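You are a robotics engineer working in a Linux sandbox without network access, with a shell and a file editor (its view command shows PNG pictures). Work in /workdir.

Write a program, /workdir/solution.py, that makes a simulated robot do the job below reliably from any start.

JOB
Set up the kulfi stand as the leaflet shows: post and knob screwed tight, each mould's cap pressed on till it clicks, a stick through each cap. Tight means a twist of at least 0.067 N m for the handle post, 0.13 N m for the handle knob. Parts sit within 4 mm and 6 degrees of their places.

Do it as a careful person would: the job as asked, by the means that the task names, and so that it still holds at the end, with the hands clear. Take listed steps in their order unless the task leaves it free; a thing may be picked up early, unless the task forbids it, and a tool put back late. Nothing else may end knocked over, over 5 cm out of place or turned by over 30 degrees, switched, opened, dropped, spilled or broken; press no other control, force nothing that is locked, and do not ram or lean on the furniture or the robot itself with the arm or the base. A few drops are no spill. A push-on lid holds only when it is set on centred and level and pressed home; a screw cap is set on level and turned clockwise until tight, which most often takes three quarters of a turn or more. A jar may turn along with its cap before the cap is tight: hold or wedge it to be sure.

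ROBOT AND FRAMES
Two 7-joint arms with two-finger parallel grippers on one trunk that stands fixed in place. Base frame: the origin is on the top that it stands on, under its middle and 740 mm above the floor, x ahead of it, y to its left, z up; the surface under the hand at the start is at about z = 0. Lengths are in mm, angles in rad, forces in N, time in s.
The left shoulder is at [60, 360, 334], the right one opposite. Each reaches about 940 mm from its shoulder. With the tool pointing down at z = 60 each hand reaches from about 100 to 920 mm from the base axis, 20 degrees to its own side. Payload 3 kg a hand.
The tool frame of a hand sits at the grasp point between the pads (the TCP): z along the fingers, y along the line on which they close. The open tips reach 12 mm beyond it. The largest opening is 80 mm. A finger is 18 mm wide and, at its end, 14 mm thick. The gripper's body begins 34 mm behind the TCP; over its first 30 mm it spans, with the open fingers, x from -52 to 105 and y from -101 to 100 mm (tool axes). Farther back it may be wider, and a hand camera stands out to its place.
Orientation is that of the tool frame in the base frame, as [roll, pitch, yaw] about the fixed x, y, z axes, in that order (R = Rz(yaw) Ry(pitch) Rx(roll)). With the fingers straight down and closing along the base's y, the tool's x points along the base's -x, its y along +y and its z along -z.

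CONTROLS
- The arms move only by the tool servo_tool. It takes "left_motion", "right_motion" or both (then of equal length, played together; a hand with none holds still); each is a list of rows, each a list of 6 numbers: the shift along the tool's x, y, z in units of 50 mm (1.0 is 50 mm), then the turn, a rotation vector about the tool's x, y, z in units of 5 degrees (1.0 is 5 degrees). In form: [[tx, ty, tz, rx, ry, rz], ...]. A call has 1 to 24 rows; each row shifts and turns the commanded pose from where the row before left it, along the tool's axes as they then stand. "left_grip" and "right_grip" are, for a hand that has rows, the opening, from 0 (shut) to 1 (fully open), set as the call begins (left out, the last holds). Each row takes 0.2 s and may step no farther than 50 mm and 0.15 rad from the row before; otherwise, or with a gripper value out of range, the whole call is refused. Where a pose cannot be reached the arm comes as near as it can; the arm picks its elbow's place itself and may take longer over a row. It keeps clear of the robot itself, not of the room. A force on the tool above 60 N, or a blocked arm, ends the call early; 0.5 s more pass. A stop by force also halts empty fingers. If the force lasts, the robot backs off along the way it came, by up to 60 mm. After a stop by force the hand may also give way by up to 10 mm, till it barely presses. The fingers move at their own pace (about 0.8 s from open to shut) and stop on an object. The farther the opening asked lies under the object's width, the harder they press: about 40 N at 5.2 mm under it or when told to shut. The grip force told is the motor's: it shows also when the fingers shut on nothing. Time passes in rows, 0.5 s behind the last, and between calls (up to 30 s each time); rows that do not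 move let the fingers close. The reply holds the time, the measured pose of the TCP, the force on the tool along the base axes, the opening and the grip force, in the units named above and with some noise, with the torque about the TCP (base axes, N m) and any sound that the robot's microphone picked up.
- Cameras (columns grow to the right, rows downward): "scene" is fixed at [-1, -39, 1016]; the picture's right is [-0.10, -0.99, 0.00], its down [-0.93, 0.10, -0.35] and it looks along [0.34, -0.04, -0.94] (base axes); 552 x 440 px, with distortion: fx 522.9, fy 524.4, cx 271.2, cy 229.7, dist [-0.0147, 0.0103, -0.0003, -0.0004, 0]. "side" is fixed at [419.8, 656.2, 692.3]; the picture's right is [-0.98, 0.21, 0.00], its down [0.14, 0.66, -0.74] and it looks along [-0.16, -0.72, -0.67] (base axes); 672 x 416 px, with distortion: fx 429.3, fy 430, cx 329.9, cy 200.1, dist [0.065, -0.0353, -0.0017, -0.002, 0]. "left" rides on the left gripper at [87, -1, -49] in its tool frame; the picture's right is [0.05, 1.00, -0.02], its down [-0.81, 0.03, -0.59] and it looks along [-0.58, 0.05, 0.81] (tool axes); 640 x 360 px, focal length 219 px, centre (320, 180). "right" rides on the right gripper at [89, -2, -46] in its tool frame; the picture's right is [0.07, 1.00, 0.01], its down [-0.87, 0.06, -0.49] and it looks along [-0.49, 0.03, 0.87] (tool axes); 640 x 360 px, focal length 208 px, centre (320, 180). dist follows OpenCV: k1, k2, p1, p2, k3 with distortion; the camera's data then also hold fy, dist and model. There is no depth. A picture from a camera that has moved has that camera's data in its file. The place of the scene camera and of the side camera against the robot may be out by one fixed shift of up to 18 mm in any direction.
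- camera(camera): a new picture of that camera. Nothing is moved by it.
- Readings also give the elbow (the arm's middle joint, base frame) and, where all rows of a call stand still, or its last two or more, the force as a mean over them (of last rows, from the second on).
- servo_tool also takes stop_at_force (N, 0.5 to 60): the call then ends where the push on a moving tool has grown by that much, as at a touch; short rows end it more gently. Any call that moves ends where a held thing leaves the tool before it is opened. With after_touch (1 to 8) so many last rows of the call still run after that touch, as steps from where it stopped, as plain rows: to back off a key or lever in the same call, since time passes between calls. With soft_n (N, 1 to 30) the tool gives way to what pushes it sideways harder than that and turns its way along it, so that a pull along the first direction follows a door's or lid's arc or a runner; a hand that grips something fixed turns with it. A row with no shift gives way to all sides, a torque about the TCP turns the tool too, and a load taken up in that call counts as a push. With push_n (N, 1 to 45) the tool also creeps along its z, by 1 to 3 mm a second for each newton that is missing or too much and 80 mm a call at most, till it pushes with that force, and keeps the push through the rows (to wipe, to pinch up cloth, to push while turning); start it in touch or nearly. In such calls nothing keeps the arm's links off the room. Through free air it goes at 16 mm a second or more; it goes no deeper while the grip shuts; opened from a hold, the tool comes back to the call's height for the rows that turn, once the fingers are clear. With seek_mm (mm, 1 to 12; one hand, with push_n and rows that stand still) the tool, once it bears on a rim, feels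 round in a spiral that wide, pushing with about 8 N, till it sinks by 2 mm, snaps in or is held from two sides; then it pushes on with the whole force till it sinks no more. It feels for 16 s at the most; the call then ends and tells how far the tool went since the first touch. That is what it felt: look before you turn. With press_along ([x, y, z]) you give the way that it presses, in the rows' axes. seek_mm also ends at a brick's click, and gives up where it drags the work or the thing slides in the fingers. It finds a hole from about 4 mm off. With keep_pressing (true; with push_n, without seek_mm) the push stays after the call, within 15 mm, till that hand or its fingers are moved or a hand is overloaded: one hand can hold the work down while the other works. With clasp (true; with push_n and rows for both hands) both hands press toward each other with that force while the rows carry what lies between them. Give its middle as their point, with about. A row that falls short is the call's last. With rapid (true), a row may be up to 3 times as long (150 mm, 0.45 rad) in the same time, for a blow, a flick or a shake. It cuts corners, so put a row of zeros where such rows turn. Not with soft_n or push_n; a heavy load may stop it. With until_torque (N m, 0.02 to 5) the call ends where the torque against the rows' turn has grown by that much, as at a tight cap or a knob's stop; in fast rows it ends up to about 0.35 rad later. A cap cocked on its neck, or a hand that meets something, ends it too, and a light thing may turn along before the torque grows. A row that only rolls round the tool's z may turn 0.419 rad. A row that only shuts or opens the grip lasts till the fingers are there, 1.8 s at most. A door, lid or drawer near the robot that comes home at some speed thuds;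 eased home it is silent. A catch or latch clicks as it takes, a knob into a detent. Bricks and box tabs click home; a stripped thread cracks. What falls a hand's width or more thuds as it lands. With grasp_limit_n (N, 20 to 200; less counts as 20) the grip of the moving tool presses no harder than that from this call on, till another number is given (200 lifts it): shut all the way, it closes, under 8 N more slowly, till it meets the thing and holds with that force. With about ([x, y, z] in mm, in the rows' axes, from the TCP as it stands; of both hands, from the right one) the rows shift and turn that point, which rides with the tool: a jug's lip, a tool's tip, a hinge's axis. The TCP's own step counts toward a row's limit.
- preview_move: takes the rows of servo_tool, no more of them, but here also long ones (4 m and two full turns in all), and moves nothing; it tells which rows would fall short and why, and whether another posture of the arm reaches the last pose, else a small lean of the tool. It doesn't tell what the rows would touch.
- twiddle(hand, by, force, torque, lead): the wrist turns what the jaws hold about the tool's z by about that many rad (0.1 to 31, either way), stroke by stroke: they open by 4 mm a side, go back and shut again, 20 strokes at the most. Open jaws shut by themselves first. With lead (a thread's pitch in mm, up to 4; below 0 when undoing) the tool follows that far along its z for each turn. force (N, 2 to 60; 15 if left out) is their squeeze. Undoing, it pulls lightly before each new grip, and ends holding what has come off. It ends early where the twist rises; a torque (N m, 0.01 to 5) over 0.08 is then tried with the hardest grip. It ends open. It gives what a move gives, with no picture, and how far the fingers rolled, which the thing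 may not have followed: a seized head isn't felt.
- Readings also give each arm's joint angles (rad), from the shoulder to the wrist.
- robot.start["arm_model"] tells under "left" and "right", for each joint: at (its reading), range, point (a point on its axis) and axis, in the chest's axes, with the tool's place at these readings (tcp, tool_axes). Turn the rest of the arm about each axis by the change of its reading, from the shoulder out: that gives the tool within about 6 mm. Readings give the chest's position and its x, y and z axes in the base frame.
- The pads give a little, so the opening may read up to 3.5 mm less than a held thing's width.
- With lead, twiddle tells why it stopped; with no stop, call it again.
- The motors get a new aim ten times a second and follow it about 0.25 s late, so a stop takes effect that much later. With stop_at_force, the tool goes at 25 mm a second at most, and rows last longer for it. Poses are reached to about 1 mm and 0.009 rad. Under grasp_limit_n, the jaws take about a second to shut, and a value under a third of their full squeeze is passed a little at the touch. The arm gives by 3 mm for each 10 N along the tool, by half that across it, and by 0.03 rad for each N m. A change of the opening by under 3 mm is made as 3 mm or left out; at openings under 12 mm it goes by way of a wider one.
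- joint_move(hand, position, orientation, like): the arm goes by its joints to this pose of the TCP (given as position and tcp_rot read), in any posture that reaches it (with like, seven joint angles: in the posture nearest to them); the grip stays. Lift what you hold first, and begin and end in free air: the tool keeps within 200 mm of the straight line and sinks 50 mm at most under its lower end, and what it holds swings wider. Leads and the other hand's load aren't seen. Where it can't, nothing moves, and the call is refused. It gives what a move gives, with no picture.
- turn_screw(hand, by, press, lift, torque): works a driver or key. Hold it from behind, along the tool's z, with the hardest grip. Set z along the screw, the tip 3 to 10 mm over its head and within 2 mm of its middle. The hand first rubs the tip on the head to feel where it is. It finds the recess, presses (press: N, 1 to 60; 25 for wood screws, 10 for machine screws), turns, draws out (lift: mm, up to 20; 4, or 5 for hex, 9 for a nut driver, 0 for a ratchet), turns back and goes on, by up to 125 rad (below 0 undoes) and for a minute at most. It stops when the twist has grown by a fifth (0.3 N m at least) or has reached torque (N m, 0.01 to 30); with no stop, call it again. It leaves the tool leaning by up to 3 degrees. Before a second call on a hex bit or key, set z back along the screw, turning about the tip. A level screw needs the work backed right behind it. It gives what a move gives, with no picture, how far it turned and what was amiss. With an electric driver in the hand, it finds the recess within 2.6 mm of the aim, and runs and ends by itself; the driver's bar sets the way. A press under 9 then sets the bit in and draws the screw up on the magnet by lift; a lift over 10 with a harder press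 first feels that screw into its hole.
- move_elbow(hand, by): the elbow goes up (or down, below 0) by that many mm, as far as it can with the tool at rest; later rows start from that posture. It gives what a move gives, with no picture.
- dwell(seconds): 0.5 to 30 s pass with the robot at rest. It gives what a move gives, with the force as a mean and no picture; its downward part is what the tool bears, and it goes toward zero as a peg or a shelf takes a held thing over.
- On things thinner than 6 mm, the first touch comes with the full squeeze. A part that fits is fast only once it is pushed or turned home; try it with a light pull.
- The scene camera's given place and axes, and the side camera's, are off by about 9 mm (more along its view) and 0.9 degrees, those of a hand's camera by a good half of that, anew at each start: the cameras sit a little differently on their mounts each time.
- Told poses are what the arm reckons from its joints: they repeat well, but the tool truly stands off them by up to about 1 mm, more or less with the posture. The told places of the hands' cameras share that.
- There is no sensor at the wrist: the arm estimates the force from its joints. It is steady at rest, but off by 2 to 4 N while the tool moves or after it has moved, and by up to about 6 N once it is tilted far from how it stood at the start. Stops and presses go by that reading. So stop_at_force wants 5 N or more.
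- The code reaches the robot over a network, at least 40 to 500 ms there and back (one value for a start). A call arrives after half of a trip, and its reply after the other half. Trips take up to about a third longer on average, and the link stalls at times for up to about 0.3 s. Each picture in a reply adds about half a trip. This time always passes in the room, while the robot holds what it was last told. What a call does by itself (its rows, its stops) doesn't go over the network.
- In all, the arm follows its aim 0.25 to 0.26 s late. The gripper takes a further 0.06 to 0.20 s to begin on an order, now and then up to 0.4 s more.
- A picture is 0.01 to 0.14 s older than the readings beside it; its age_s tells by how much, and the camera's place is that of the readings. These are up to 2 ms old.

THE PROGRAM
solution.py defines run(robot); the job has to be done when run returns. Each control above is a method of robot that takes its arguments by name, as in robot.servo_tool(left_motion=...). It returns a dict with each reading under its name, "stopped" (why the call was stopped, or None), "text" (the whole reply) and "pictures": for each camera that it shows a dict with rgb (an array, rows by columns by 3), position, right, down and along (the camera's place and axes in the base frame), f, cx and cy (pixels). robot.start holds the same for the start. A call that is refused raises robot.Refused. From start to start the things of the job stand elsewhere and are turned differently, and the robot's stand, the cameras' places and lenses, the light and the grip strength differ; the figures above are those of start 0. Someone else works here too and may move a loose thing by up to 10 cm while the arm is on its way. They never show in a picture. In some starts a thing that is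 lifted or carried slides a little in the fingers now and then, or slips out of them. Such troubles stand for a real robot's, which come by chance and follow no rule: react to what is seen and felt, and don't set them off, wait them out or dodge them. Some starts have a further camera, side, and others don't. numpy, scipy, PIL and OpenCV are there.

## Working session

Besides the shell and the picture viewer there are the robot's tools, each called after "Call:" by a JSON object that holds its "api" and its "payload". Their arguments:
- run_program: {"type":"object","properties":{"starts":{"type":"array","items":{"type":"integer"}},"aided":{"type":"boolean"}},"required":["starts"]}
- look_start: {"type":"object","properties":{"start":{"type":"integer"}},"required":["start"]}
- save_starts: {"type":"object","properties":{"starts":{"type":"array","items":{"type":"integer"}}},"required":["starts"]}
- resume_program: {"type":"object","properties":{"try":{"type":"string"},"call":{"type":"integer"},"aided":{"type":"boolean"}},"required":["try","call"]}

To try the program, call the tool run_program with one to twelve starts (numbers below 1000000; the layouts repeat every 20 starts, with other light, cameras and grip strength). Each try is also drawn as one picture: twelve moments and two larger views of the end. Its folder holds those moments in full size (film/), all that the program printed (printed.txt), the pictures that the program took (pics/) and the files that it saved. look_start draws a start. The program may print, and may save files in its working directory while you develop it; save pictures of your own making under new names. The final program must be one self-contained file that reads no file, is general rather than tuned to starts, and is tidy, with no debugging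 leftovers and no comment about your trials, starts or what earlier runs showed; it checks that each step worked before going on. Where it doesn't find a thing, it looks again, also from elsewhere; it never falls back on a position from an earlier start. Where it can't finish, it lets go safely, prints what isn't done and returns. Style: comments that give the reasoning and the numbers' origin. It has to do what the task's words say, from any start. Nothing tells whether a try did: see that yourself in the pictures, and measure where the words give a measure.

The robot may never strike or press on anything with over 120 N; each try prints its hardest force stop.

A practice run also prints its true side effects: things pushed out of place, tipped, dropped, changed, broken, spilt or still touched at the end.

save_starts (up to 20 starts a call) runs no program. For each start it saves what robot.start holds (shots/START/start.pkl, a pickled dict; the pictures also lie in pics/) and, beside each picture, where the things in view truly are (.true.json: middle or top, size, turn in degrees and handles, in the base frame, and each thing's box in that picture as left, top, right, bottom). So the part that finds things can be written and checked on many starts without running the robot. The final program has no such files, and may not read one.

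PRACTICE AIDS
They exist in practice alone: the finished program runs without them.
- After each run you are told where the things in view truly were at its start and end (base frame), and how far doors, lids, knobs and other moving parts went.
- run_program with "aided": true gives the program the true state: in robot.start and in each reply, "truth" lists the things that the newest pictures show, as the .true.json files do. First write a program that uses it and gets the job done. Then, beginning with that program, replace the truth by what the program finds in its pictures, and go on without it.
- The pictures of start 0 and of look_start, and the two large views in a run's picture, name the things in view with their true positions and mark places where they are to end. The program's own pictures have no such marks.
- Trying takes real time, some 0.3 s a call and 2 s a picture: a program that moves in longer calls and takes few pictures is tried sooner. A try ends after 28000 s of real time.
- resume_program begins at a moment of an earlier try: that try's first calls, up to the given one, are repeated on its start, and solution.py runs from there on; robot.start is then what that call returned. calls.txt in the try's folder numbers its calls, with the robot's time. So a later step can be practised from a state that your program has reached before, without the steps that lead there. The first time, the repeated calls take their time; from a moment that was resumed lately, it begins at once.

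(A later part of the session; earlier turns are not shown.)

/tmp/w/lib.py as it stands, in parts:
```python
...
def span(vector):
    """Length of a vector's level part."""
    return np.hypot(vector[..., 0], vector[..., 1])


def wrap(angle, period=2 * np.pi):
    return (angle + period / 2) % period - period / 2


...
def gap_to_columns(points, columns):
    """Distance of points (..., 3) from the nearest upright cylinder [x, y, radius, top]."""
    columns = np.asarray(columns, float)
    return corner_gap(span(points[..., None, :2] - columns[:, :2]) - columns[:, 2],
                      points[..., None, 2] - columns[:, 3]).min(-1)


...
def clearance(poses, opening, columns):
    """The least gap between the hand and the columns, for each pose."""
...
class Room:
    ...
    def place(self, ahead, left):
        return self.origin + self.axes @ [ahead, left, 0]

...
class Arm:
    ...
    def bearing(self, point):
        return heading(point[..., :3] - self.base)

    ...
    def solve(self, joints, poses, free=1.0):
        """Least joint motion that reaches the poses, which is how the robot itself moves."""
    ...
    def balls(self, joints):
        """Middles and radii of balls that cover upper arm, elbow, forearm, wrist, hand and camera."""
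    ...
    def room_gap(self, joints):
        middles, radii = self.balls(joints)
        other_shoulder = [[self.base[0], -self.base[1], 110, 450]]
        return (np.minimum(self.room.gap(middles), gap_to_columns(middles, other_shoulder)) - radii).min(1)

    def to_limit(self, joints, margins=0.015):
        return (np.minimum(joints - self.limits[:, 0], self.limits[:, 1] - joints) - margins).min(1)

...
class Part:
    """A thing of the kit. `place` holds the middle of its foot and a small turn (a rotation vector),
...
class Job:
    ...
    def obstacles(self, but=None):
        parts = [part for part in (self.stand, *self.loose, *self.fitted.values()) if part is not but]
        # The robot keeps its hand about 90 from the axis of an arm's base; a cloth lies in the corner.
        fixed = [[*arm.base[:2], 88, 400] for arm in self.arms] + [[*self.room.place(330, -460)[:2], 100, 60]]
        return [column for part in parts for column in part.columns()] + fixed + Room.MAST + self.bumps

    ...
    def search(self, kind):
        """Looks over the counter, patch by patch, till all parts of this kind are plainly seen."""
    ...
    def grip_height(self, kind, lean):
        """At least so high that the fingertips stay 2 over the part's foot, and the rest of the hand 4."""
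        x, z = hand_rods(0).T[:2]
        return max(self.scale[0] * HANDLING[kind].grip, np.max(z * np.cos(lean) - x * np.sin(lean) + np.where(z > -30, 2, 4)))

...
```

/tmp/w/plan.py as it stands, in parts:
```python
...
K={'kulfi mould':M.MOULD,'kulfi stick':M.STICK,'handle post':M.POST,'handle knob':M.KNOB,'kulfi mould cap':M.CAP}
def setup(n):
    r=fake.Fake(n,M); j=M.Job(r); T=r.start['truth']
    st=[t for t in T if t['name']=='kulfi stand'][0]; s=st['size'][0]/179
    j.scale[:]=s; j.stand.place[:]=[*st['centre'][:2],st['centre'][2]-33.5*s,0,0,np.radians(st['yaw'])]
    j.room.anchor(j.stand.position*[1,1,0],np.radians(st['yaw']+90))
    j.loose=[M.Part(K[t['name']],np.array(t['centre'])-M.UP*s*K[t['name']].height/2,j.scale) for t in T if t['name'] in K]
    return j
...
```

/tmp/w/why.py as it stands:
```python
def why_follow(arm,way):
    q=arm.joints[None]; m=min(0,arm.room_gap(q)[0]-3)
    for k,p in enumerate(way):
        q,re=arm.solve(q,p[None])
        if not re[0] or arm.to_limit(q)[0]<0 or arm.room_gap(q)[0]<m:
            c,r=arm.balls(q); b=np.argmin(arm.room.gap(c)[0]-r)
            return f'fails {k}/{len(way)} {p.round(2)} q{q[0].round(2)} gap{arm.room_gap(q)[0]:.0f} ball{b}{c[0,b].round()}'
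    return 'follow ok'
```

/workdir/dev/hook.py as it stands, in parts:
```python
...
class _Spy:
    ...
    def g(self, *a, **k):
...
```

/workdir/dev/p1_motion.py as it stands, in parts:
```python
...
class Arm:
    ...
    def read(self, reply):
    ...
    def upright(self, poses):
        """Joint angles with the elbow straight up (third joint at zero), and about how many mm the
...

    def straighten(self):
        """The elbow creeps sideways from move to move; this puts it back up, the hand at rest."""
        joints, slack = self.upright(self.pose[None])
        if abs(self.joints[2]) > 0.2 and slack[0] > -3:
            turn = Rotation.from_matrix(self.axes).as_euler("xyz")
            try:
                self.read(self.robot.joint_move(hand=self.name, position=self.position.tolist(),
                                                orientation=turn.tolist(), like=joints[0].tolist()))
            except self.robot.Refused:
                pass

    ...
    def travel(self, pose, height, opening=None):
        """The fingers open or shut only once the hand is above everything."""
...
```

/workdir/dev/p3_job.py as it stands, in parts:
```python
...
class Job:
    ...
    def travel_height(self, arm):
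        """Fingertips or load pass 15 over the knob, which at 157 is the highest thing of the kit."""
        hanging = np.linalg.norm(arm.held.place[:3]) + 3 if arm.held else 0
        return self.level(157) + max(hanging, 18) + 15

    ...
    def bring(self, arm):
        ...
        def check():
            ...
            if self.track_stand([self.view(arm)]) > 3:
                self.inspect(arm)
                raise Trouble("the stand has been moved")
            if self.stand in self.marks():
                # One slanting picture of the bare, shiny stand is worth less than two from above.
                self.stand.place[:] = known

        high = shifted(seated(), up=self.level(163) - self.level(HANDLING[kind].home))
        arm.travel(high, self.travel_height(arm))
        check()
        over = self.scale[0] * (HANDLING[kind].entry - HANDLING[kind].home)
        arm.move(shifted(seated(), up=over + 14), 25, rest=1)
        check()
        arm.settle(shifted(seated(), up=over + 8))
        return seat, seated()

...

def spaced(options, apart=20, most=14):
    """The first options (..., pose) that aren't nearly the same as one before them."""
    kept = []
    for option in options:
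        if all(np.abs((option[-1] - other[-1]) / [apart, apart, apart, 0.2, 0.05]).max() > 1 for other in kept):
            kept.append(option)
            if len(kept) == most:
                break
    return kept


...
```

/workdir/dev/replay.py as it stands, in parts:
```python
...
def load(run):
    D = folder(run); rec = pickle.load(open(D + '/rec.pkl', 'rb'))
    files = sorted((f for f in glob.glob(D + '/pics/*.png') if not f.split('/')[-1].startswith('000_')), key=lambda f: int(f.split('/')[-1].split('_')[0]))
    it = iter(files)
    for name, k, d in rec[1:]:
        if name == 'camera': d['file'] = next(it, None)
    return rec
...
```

```bash
cd /tmp/w; cat > t2.py <<'E'
from plan import *
import pickle,re,itertools
for n in (11,15,8,14,6,13):
    O=pickle.load(open(f'/workdir/runs/031_start{n}/prev.pkl','rb')); j=setup(n)
    for key,grp in itertools.groupby(O,lambda o:(o['what'],o['arm'],o['pose'][4])):
        s=[]
        for o in grp:
            arm=j.left if o['arm']=='left' else j.right
            t=o['txt']; nrow=len(o['way'])
            if 'fall short' not in t: r='OK'
            else:
                rows=list(map(int,re.findall(r'\d+',t.split('short:')[1].split('(')[0]))); why='A' if 'other arm' in t else 'B' if "body" in t else 'J' if 'joint' in t else 'S' if 'itself' in t else '?'
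                if why=='?': print(t)
                r=why+('e' if rows[-1]==nrow else 'w')+('' if 'no clear' in t else '+')
            s.append(f"{M.wrap(o['pose'][3]-arm.bearing(o['pose']),99):.1f}:g{o['g']:.0f}r{arm.room_gap(o['q'][None])[0]:.0f}{'' if o['follow'] else 'x'} {r}")
        if all(x.endswith('OK') for x in s): s=[f'all {len(s)} OK']+[x for x in s if re.search(r'g-|g\d\D|r-',x)][:4]
        print(n,*key,' | '.join(s))
E
python3 t2.py | cut -c1-330
```

```text
11 knob left 0.7 all 11 OK
11 knob left 0.9 -1.8:g12r144x Be | -1.6:g20r163 Bw | -1.3:g35r155 OK | -1.0:g58r152 OK | -0.8:g84r154 OK | -0.5:g92r146 OK | -0.3:g95r133 OK | 0.0:g98r130 OK | 0.3:g95r136 OK | 0.5:g92r152 OK | 0.8:g84r153 OK | 1.0:g58r153 OK | 1.3:g35r157 OK | 1.6:g20r166 Be | 1.8:g12r179x Be
11 knob left 1.0 -1.8:g12r127 Be | -1.6:g20r156 Bw | -1.3:g37r154 OK | -1.0:g61r150 OK | -0.8:g86r150 OK | -0.5:g92r127 OK | -0.3:g99r113 OK | 0.0:g99r109 OK | 0.3:g99r116 OK | 0.5:g92r133 OK | 0.8:g86r150 OK | 1.0:g61r151 OK | 1.3:g37r156 OK | 1.6:g20r166 Be | 1.8:g12r179 Be
11 cap left -0.45 0.0:g33r-19x Ae
11 cap left -0.2 -0.5:g9r-43x Ae | -0.3:g20r-24x Ae | 0.0:g19r-5x Ae | 0.3:g22r2 Ae | 0.5:g20r2 Ae | 0.8:g19r-14x Ae | 1.0:g21r-33x Ae | 1.3:g-4r-52x Ae
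11 cap left 0.0 -2.1:g-1r-49x Ae | -0.3:g9r-36x Ae | 0.0:g9r-29x Ae | 0.3:g12r-29x Ae | 0.5:g10r-29x Ae | 0.8:g10r-29x Ae | 1.0:g-1r-45x Ae
11 cap left 0.2 -2.1:g5r-46x Ae | -1.8:g-4r-52x Ae
11 cap left 0.45 -3.1:g-5r-52x Be | -1.8:g6r-38x Be
11 cap left 0.7 -1.8:g16r-25x Ae
11 cap left 0.9 -1.8:g23r-26x Be | -1.6:g-4r-39x Ae
11 cap left 1.0 -2.1:g33r-33x Be | -1.8:g27r-34x Be | -1.6:g-1r-42x Ae
11 knob right -0.45 -1.0:g-2r-66x Ae | -0.3:g-0r-36x Ae | 0.0:g15r-34x Be | 0.3:g19r-24x Be | 0.5:g29r-17x Be | 0.8:g49r-4 OK | 1.0:g74r9 OK | 1.3:g87r20 OK | 1.6:g90r27 OK | 1.8:g92r30 OK | 2.1:g88r27 OK
11 knob right -0.2 -1.6:g-3r-46x Ae | -1.3:g-3r-50x Ae | -1.0:g4r-39x Ae | -0.8:g26r-18x Ae | -0.5:g9r-16x Aw+ | -0.3:g6r-27x Ae | 0.0:g15r-32x Be | 0.3:g18r-28x Be | 0.5:g23r-17x Be | 0.8:g41r-14x OK | 1.0:g65r-13 OK | 1.3:g74r-12 OK | 1.6:g75r-11 OK | 1.8:g77r-12 OK | 2.1:g74r-15 OK | 2.4:g75r-19x OK | 2.6:g52r-25x OK | 2.9:g3
11 knob right 0.0 -1.8:g21r-30x Ae | -1.6:g9r-36x Be | -1.3:g9r-38x Be | -1.0:g13r-30x Be | -0.8:g33r-30x Be | -0.5:g34r-30x Aw+ | -0.3:g17r-30x Ae | 0.0:g15r-30x Ae | 0.3:g18r-30x Be | 0.5:g14r-30x Be | 0.8:g24r-30x Be | 1.0:g44r-30x OK | 1.3:g65r-30x OK | 1.6:g65r-30x OK | 1.8:g67r-30 OK | 2.1:g64r-30 OK | 2.4:g55r-30x OK | 2.
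11 knob right 0.2 -1.8:g32r-12x OK | -1.6:g24r-21x Be | -1.3:g25r-23x Be | -1.0:g27r-17x Be | -0.8:g41r-19x OK | -0.5:g52r-25x OK | -0.3:g30r-33x Aw+ | 0.0:g18r-41x Ae | 0.3:g18r-48x Ae | 0.5:g9r-53x Ae | 0.8:g7r-56x Ae | 1.0:g16r-55x Ae+ | 1.3:g38r-51x Ae+ | 1.6:g45r-43x Ae+ | 1.8:g48r-34x Ae+ | 2.1:g43r-25x Aw+ | 2.4:g26r-17x 
11 knob right 0.45 -2.4:g49r-4 OK | -2.1:g63r9 OK | -1.8:g53r7 OK | -1.6:g50r1 OK | -1.3:g51r0 OK | -1.0:g50r4 OK | 1.3:g6r-83x Ae | 1.6:g13r-74x Ae | 1.8:g16r-77x Ae | 2.1:g13r-66x Ae | 2.9:g-0r-36x Be | 3.1:g15r-34x Be
11 knob right 0.7 -2.1:g79r33 OK | -1.8:g75r29 OK | -1.6:g75r27 OK | -1.3:g77r26 OK | 3.1:g15r-34x Be
11 knob right 0.9 all 3 OK
11 knob right 1.0 all 3 OK
11 cap right 0.9 -1.0:g16r52x Be | -0.8:g31r31x Be+ | -0.5:g38r4x OK | -0.3:g40r-16x Be | 0.0:g43r-21x Be | 0.3:g40r12x Be+ | 0.5:g38r34x Be | 0.8:g31r43x Be | 1.0:g16r53x Be
11 cap right 1.0 -1.0:g20r52x Be | -0.8:g31r21 Be+ | -0.5:g38r-12x Be+ | -0.3:g47r-29x Be | 0.0:g53r-34x Be | 0.3:g47r-5x Be+ | 0.5:g38r21x Be | 0.8:g31r40x Be | 1.0:g20r52x Be
15 knob right -0.45 2.6:g-2r7x Be+ | 2.9:g7r1x Ae | 3.1:g9r-9x Ae | 3.4:g2r-19x Be
15 knob right 0.7 -0.5:g-4r-15x Ae+ | -0.3:g-4r-9x Ae+ | 0.0:g-4r-11x Ae+ | 0.3:g-4r-32x Ae+
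15 knob right 0.9 -0.5:g-4r-48x Ae | -0.3:g5r-36x Ae | 0.0:g12r-2x Ae+ | 0.3:g11r-24x Ae+
15 knob right 1.0 -0.5:g-4r-62x Be | -0.3:g5r-48x Ae | 0.0:g12r-6x Ae | 0.3:g11r-29x Ae+ | 0.5:g-2r-52x Ae+
8 knob left 0.2 all 3 OK | -0.3:g-3r7 OK | 0.0:g-5r11 OK | 0.3:g-3r7 OK
8 knob left 1.0 -2.1:g1r9x Be+ | 2.1:g14r21 OK
8 knob right -0.45 2.1:g9r9 OK | 2.4:g32r22 OK | 2.6:g35r2 Ae+ | 2.9:g36r-8x Ae+ | 3.1:g33r-7x Ae+ | 3.4:g31r5 Ae+ | 3.7:g15r5 Ae+
8 knob right -0.2 2.1:g-0r-11x Bw+ | 2.4:g16r-11x Bw+ | 2.6:g18r-13x Bw+ | 2.9:g18r-17x Bw+ | 3.1:g16r-22x Aw | 3.4:g18r-30x Ae+
8 knob right 0.0 2.4:g4r-63x Aw+ | 2.6:g5r-63x Bw+ | 2.9:g6r-63x Be+ | 3.1:g4r-63x Bw+ | 3.4:g9r-63x Bw+
8 knob right 0.2 -1.0:g-0r-11x Bw+ | 0.5:g-4r-38x Ae | 3.1:g-5r-55x Be
8 knob right 0.45 -1.0:g9r9 OK | -0.8:g12r10 OK | -0.5:g5r2 Ae+ | -0.3:g3r-8x Ae+ | 0.0:g4r-7x Ae+ | 0.3:g4r-1x Ae+ | 0.5:g8r5 Ae+
8 knob right 0.7 -1.0:g19r22 OK | -0.8:g30r-1x OK | -0.5:g27r-36x OK | -0.3:g27r-57x Ae | 0.0:g29r-55x Ae | 0.3:g26r-30x Ae+ | 0.5:g23r7x Ae+ | 0.8:g2r-10 Ae+
8 knob right 0.9 -1.3:g-0r9 OK | -1.0:g26r18 OK | -0.8:g36r-9x OK | -0.5:g44r-56x Be | -0.3:g45r-89x Ae | 0.0:g38r-84x Ae | 0.3:g30r-47x Ae | 0.5:g24r-10x Ae | 0.8:g6r-19x Ae+
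8 knob right 1.0 -1.3:g3r12 OK | -1.0:g28r12 OK | -0.8:g36r-19x OK | -0.5:g44r-62x Be | -0.3:g45r-102x Ae | 0.0:g38r-96x Ae | 0.3:g30r-52x Ae | 0.5:g24r-22x Ae | 0.8:g9r-21x Ae+
14 knob left 0.7 -1.3:g20r16 Be | -1.0:g5r10x Be | -0.8:g-3r14x Be+ | 0.0:g11r-41x Be | 0.3:g12r-8x OK | 0.5:g-3r17 OK | 1.3:g14r14 Be
14 knob left 0.9 -1.8:g12r57x Be | -1.6:g19r35x Be | -1.3:g20r17x Be | -1.0:g3r6x Be+ | 0.0:g-3r-62x Be | 0.3:g-3r-18x Be | 1.3:g14r14 OK | 1.6:g19r30 Bw | 1.8:g12r47x Be
14 knob left 1.0 -1.8:g12r59x Be | -1.6:g20r36x Be | -1.3:g20r17x Be | -1.0:g3r5x Be+ | 1.3:g14r14 OK | 1.6:g20r30 Be | 1.8:g12r48 Bw
14 knob right -0.45 0.0:g-3r-75x Ae | 1.3:g18r-27x Be | 1.6:g13r-35x Be | 1.8:g-3r-35x Be | 2.4:g-3r-49x Ae | 3.4:g1r-53x Ae
14 knob right -0.2 -1.0:g30r-26x Ae | -0.8:g34r-27 Aw+ | -0.5:g10r-27 Aw+ | -0.3:g5r-33 Aw+ | 0.0:g6r-35x Aw+ | 0.3:g21r-0x Aw+ | 0.5:g39r6x OK | 0.8:g29r-5x Bw+ | 1.0:g20r-20x Ae | 1.3:g18r-30x Ae | 1.6:g13r-32x Ae | 1.8:g6r-26x Be | 2.1:g11r-14x Ae | 2.4:g23r-23x Ae | 2.6:g0r-42x Ae | 2.9:g-3r-51x Ae | 3.1:g-2r-45x Be | 3.4:g1
14 knob right 0.0 -1.8:g18r-31x Be | -1.6:g14r-28x Ae | -1.3:g19r-17x Ae | -1.0:g36r-2x Ae | -0.8:g45r4 Aw+ | -0.5:g30r4 Aw+ | -0.3:g28r4 Aw+ | 0.0:g27r4 Aw+ | 0.3:g33r5 Aw+ | 0.5:g40r1 Aw+ | 0.8:g21r-15x Ae | 1.0:g13r-26x Ae | 1.3:g18r-31x Ae | 1.6:g14r-28x Ae | 1.8:g19r-17x Ae | 2.1:g36r-2x Ae | 2.4:g28r-16x Ae | 2.6:g11r-32x 
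14 knob right 0.2 -2.4:g29r-5x Be+ | -2.1:g20r-20x Be | -1.8:g18r-30x Be | -1.6:g13r-32x Ae | -1.3:g6r-26x Ae | -1.0:g11r-14x Ae | -0.8:g30r-13x Ae | -0.5:g43r-19x Ae | -0.3:g47r-22x Ae | 0.0:g44r-20x Ae | 0.3:g34r-14x Ae | 0.5:g13r-11x Ae | 0.8:g6r-24x Ae | 1.0:g11r-32x Ae | 1.3:g18r-31x Ae | 1.6:g19r-22x Ae | 1.8:g24r-20x Ae |
14 knob right 0.45 -1.8:g18r-27x Be | -1.6:g13r-35x Be | -1.3:g-3r-35x Ae | -0.8:g-3r-49x Ae | -0.5:g12r-69x Ae | -0.3:g16r-78x Ae | 0.0:g12r-72x Ae | 0.3:g1r-53x Ae | 1.0:g11r-36x Ae | 1.3:g18r-29x Ae | 1.6:g21r-14x Ae | 1.8:g14r-25x Be | 3.1:g41r-75x Bw+
14 knob right 0.7 -1.8:g19r-22x Be | -1.6:g13r-36x Be | -1.3:g-5r-42x Be | 1.0:g11r-38x Ae | 1.3:g18r-25x Ae | 1.6:g21r-22x Be | 1.8:g6r-27x Be
14 knob right 0.9 -1.8:g20r-19x Be | -1.6:g13r-36x Be | -1.3:g-5r-46x Be | 1.0:g11r-38x Ae | 1.3:g19r-31x Ae | 1.6:g21r-45x Ae | 1.8:g5r-45x Be+
14 knob right 1.0 -2.1:g12r6 OK | -1.8:g21r-17x Be | -1.6:g13r-36x Be | -1.3:g-5r-48x Be | 1.0:g11r-39x Ae | 1.3:g19r-44x Ae | 1.6:g21r-50x Ae | 1.8:g5r-59x Be+
6 knob left 0.9 -1.0:g5r137 Be | -0.8:g11r142 Be | -0.5:g18r148 Be | -0.3:g20r156 Be | 0.0:g22r166 Be | 0.3:g20r178 Be | 0.5:g18r191 Be | 0.8:g11r206 Be | 1.0:g5r222 Be
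6 knob left 1.0 -1.0:g8r138 Be | -0.8:g11r142 Be | -0.5:g18r149 Be+ | -0.3:g27r157 Be+ | 0.0:g33r169 OK | 0.3:g27r183 OK | 0.5:g18r199 Be+ | 0.8:g11r217 Be | 1.0:g8r236 Be
13 knob left 0.7 all 5 OK
13 knob left 0.9 -1.3:g2r161 Be | -1.0:g28r158 Bw | -0.8:g49r157 OK | -0.5:g55r154 OK | -0.3:g58r155 OK | 0.0:g61r158 OK | 0.3:g58r160 OK | 0.5:g55r164 OK | 0.8:g49r168 OK | 1.0:g28r174 OK | 1.3:g2r181 Be
13 knob left 1.0 -1.3:g5r158 Bw | -1.0:g31r161 OK | -0.8:g49r142 OK | -0.5:g56r133 OK | -0.3:g64r134 OK | 0.0:g71r146 OK | 0.3:g64r159 OK | 0.5:g56r164 OK | 0.8:g49r170 OK | 1.0:g31r177 OK | 1.3:g5r185 Be
13 knob right -0.45 1.0:g9r-47x Be | 1.3:g35r-33x Be+ | 1.6:g50r-22x OK
13 knob right -0.2 -1.6:g-3r-119x Ae | 1.0:g1r-73x Be | 1.3:g26r-70x Be | 1.6:g37r-67x Be+ | 1.8:g37r-65x Ae+
13 knob right 0.0 -1.8:g4r-96x Ae | -1.6:g-1r-96x Ae | -0.3:g8r-96x Ae | 1.3:g4r-96x Ae | 1.6:g27r-96x Ae | 1.8:g27r-96x Ae | 2.1:g30r-96x Ae | 2.4:g27r-96x Ae | 2.6:g28r-96x Ae | 2.9:g8r-96x Ae
13 knob right 0.2 -1.8:g26r-70x Ae | -1.6:g4r-67x Ae | 1.6:g-2r-119x Ae | 1.8:g6r-111x Ae | 2.1:g11r-102x Ae | 2.4:g7r-93x Ae | 2.6:g2r-87x Ae
13 knob right 0.45 -2.1:g9r-47x Ae | -1.8:g33r-33x OK | -1.6:g19r-27x Be
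13 knob right 0.7 -2.1:g18r-17x Be | -1.8:g44r-2x OK
13 knob right 0.9 -2.1:g25r-9x Be | -1.8:g49r12 OK
13 knob right 1.0 -2.1:g29r-6x Be | -1.8:g49r16 OK
```

```bash
cd /tmp/w; cat > t.py <<'E'
from plan import *
import pickle
L=pickle.load(open('/workdir/dev/layouts.pkl','rb')); CAPS=pickle.load(open('/workdir/dev/caps.pkl','rb'))
def rolled(self,poses,roll):
    bearing=self.bearing(poses)
    seed=np.tile([0,0.4,0,2.7,roll,0,0],(len(poses),1))
    seed[:,0],seed[:,6]=-self.side*bearing, self.side*(poses[:,3]-bearing)-roll
    q=seed
    for _ in range(2): q,reached=self.solve(q,poses,(np.arange(7)!=4)[:,None])
    q[:,6]=M.wrap(q[:,6]-self.limits[6].mean())+self.limits[6].mean()
    c,r=self.balls(q)
    own=(M.gap_to_columns(c[:,9:11],[[*self.base[:2],62,420]])-r[9:11]).min(1)
    slack=np.min([300*self.to_limit(q,0.06),self.room_gap(q)-15,own-25],0)
    return q,np.where(reached,slack,-500)
for a in sys.argv[1:]:
    n=int(a.rstrip('c'))
    j=setup(n)
    j.loose=[M.Part(K[u['name']],np.r_[u['centre'][:2],j.counter+(8 if u['kind'] in ('stick','mould','post') else 0)],j.scale) for u in L[n] if u['kind'] not in ('stand','cap','post')]
    p=[p for p in j.loose if p.kind is M.KNOB][0]; p.place[2]=[u for u in L[n] if u['kind']=='knob'][0]['centre'][2]-12.5*j.scale[0]; arm=j.left
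    if a[-1]=='c': arm=j.right; p=M.Part(M.CAP,np.r_[min(CAPS[n],key=lambda c:M.span(c-arm.base[:2])),j.counter],j.scale)
    print(a,p.position,round(M.span(p.position-arm.base)))
    for lean in (-0.45,-0.3,0,0.3,0.45,0.7):
        turns=np.radians(np.arange(-180,180,7.5)); pt=p.position+j.grip_height(p.kind,lean)*M.UP
        poses=np.array([[*pt,arm.bearing(pt)+t,lean] for t in turns]); g=M.clearance(poses,p.width+12,j.obstacles(p)); best=[]; cnt=0
        for roll in (-2.7,-2.3,-1.9,-1.5,-1.1,1.1,1.5,1.9,2.3,2.7):
            q,sl=rolled(arm,poses,roll); b=np.argmax(np.minimum(sl,g)); best.append((min(sl[b],g[b]),turns[b].round(2),sl[b].round(),g[b].round(),q[b])); cnt+=((sl>0)&(g>3)).sum()
        b=max(best,key=lambda x:x[0])
        if b[0]>-5: print('  ',lean,'n',cnt,*b[1:])
E
python3 t.py 11 11c 15 14 8 9 13 6 4 0c 2c
```

```text
11 [246.   348.     3.57] 186
   -0.45 n 0 2.75 20.0 -3.0 [-1.68  1.15  1.23  2.91 -1.5   1.43 -2.48]
   -0.3 n 8 2.75 31.0 5.0 [ 0.6   0.53 -0.53  2.62 -2.7  -0.37 -0.8 ]
   0 n 45 0.79 31.0 16.0 [-0.09  0.29 -0.04  2.83 -2.7  -0.03 -2.99]
   0.3 n 6 0.65 31.0 5.0 [-0.15  0.47 -0.09  2.64 -2.7  -0.34 -3.22]
   0.45 n 0 0.52 -1.0 -2.0 [-0.03  0.59 -0.19  2.53 -2.7  -0.52 -3.32]
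11c [  24.66 -233.5    -4.31] 132
   -0.45 n 1 -2.49 4.0 10.0 [ 2.18  0.58  0.08  2.68  2.7  -0.35  0.21]
   -0.3 n 10 -3.14 10.0 5.0 [ 2.4   0.57 -0.81  2.92 -1.9  -0.36 -1.5 ]
   0.7 n 4 -0.79 4.0 3.0 [-0.13  0.84  0.93  2.96 -1.1   0.88  1.05]
15 [-26.    73.    -9.15] 300
   -0.45 n 0 0.52 -5.0 8.0 [ 2.45  0.36 -0.48  2.72 -2.7   0.28 -2.9 ]
14 [ 27.   177.    -4.15] 186
   -0.45 n 20 2.49 14.0 15.0 [ 0.19  0.92  1.19  2.92 -1.5   1.24 -2.63]
   -0.3 n 19 -2.23 17.0 26.0 [ 1.87  0.53 -0.59  2.82 -1.9  -0.45 -0.79]
   0 n 41 -2.49 21.0 26.0 [ 1.11  0.31  0.24  2.91 -2.3   0.1  -0.59]
   0.3 n 16 0.92 13.0 26.0 [ 1.5   0.48 -0.21  2.73 -2.3  -0.31 -3.53]
   0.45 n 24 0.52 20.0 28.0 [-0.32  1.27  1.11  2.91 -1.5   1.3   1.22]
   0.7 n 2 -1.31 1.0 7.0 [ 1.97  0.26  0.06  2.94 -1.1   0.69  0.09]
8 [ 34.   106.    -6.64] 255
   -0.45 n 14 -0.39 26.0 35.0 [ 1.81  0.24 -0.12  2.89  2.7   0.45 -3.07]
   -0.3 n 9 -0.26 31.0 26.0 [ 0.46  0.48  0.77  2.82 -2.7   0.28  1.91]
   0 n 18 -0.26 13.0 6.0 [ 1.46  0.34 -0.11  2.79 -1.9  -0.04  1.32]
   0.45 n 4 2.36 1.0 17.0 [ 0.1   0.76  0.79  2.76 -2.7   0.16 -2.15]
   0.7 n 12 2.36 16.0 15.0 [-0.24  1.08  0.7   2.74 -2.7   0.11 -2.6 ]
9 [285.   292.     5.78] 235
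   -0.45 n 0 0.39 5.0 2.0 [ 0.12  0.16  0.16  2.96 -2.7   0.44 -3.22]
   -0.3 n 0 0.13 23.0 3.0 [ 1.6   0.4  -0.87  2.9   2.7   0.3  -2.06]
   0 n 0 -1.44 31.0 -1.0 [ 0.32  0.35 -0.17  2.68 -2.7  -0.13  1.13]
   0.3 n 2 -2.88 26.0 7.0 [-0.33  0.22  0.46  2.89 -2.7   0.28 -0.38]
   0.45 n 1 -2.75 5.0 4.0 [ 0.11  0.16  0.17  2.96 -2.7   0.44 -0.08]
   0.7 n 0 -2.36 -2.0 -5.0 [ 2.06  0.83 -0.96  2.8  -2.7   0.09  1.3 ]
13 [199.   414.     6.66] 149
   -0.45 n 16 2.49 26.0 22.0 [ 0.48  0.63 -0.66  2.66 -2.7  -0.43 -0.89]
   -0.3 n 44 2.49 31.0 20.0 [ 0.34  0.48 -0.62  2.75 -2.7  -0.28 -0.98]
   0 n 14 -2.62 10.0 6.0 [-0.7   0.23  0.07  2.94 -2.7   0.04 -0.19]
   0.3 n 9 0.79 31.0 3.0 [-0.78  0.42  0.    2.77 -2.7  -0.26 -3.21]
   0.45 n 3 -0.79 31.0 8.0 [ 0.03  0.53  0.04  2.67  2.7  -0.4  -3.04]
   0.7 n 0 0.26 28.0 1.0 [-2.18  0.95  1.12  2.88 -1.1   1.2   0.9 ]
6 [ 92.   466.    -9.66] 111
4 [167.   301.     5.94] 122
   -0.45 n 12 -3.14 30.0 5.0 [ 0.82  0.56 -0.41  2.7  -2.7  -0.42 -0.54]
   -0.3 n 0 -3.14 30.0 -4.0 [ 0.72  0.43 -0.36  2.8  -2.7  -0.26 -0.58]
0c [ 168.   -275.     -0.07] 137
   -0.45 n 50 -3.14 27.0 20.0 [ 0.95  0.61 -0.38  2.64 -2.7  -0.43 -0.53]
   -0.3 n 66 -3.14 31.0 11.0 [ 0.85  0.49 -0.31  2.74 -2.7  -0.26 -0.56]
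   0 n 0 -3.14 0.0 -5.0 [ 0.17  0.31  0.18  2.96 -2.7   0.13 -0.76]
   0.45 n 0 -0.79 31.0 -2.0 [ 0.22  0.57 -0.02  2.68 -2.7  -0.35 -3.28]
   0.7 n 17 0.79 19.0 9.0 [-0.8   1.19  1.14  2.91 -1.5   1.68  0.58]
2c [ 188.74 -287.74   -1.81] 148
   -0.45 n 38 2.75 26.0 26.0 [ 0.46  0.6  -0.21  2.62 -2.7  -0.43 -0.31]
   -0.3 n 78 -3.14 31.0 21.0 [ 0.7   0.5  -0.32  2.71 -2.7  -0.28 -0.55]
   0 n 14 -3.14 10.0 6.0 [ 0.07  0.32  0.15  2.93 -2.7   0.11 -0.73]
   0.3 n 0 0.79 46.0 2.0 [ 1.32  0.54 -0.78  2.82 -2.3  -0.23  1.58]
   0.45 n 6 -0.79 31.0 7.0 [ 0.08  0.58 -0.02  2.65 -2.7  -0.37 -3.25]
   0.7 n 12 0.65 20.0 16.0 [-0.53  0.55  0.95  2.91 -1.1   1.    0.45]
```

```bash
cd /tmp/w; export OMP_NUM_THREADS=1 OPENBLAS_NUM_THREADS=1; (WHY=1 timeout 500 python3 plan3.py 12 > a.txt 2>&1 & WHY=1 timeout 500 python3 plan3.py 9 13 > b.txt 2>&1; wait); cut -c1-400 a.txt | head -20; cut -c1-400 b.txt | head
```

```text
PLAY left fails 0/2 [325.65 -42.46 149.34  -4.13   0.45] q[ 0.92  0.13  0.2   2.68  0.61 -0.14 -3.64] gap141 ball5[174.  18. 314.]
12 63 post l 0.1 g32/57 v32; Tl4.7; knob l 0.3 g11/11 v32; Tl4.7; !the left arm has no safe way there ['bring', 'settle']34; !turn cap right [ 430.19 -555.87   20.35   -0.49    0.45] [0] []31; !turn cap right [ 430.19 -555.87   20.35   -0.49    0.45] [0] []31; !turn cap right [ 430.19 -555.87   20.35   -0.49    0.45] [0] []31; !turn stick right [ 519.   -277.    130.33    0.18    0.3 ] [0] []31; !
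9 56 post l 0.7 g3/50 v32; Tl4.7; knob r 0.2 g5/10 v32; Tr4.7
13 52 post l 0.7 g28/55 v32; Tl4.7; knob l 1.0 g2/11 v32; Tl4.7
```

```bash
cd /workdir/dev; python3 - <<'E'
import re
p=open('p1_motion.py').read()
p=p.replace('''    def straighten(self):
        """The elbow creeps sideways from move to move; this puts it back up, the hand at rest."""
        joints, slack = self.upright(self.pose[None])
        if abs(self.joints[2]) > 0.2 and slack[0] > -3:''','''    def straighten(self):
        """The elbow creeps sideways from move to move; this puts it back up, the hand at rest."""
        joints, slack = self.upright(self.pose[None])
        if np.abs(self.joints - joints).max() > 0.15 and slack[0] > -3:''')
open('p1_motion.py','w').write(p)
p=open('p3_job.py').read()
p=p.replace('''        arm.travel(high, self.travel_height(arm))
        check()''','''        arm.travel(high, self.travel_height(arm))
        arm.straighten()
        check()''')
p=p.replace("def spaced(options, apart=20, most=14):","def spaced(options, apart=20, most=24):")
open('p3_job.py','w').write(p)
E
./build; df -h /workdir | tail -1; du -sh /workdir/runs/029_start7
```

```text
1360 /tmp/w/lib.py
/dev/vda        252G  2.2G   79G   3% /
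59M	/workdir/runs/029_start7
```

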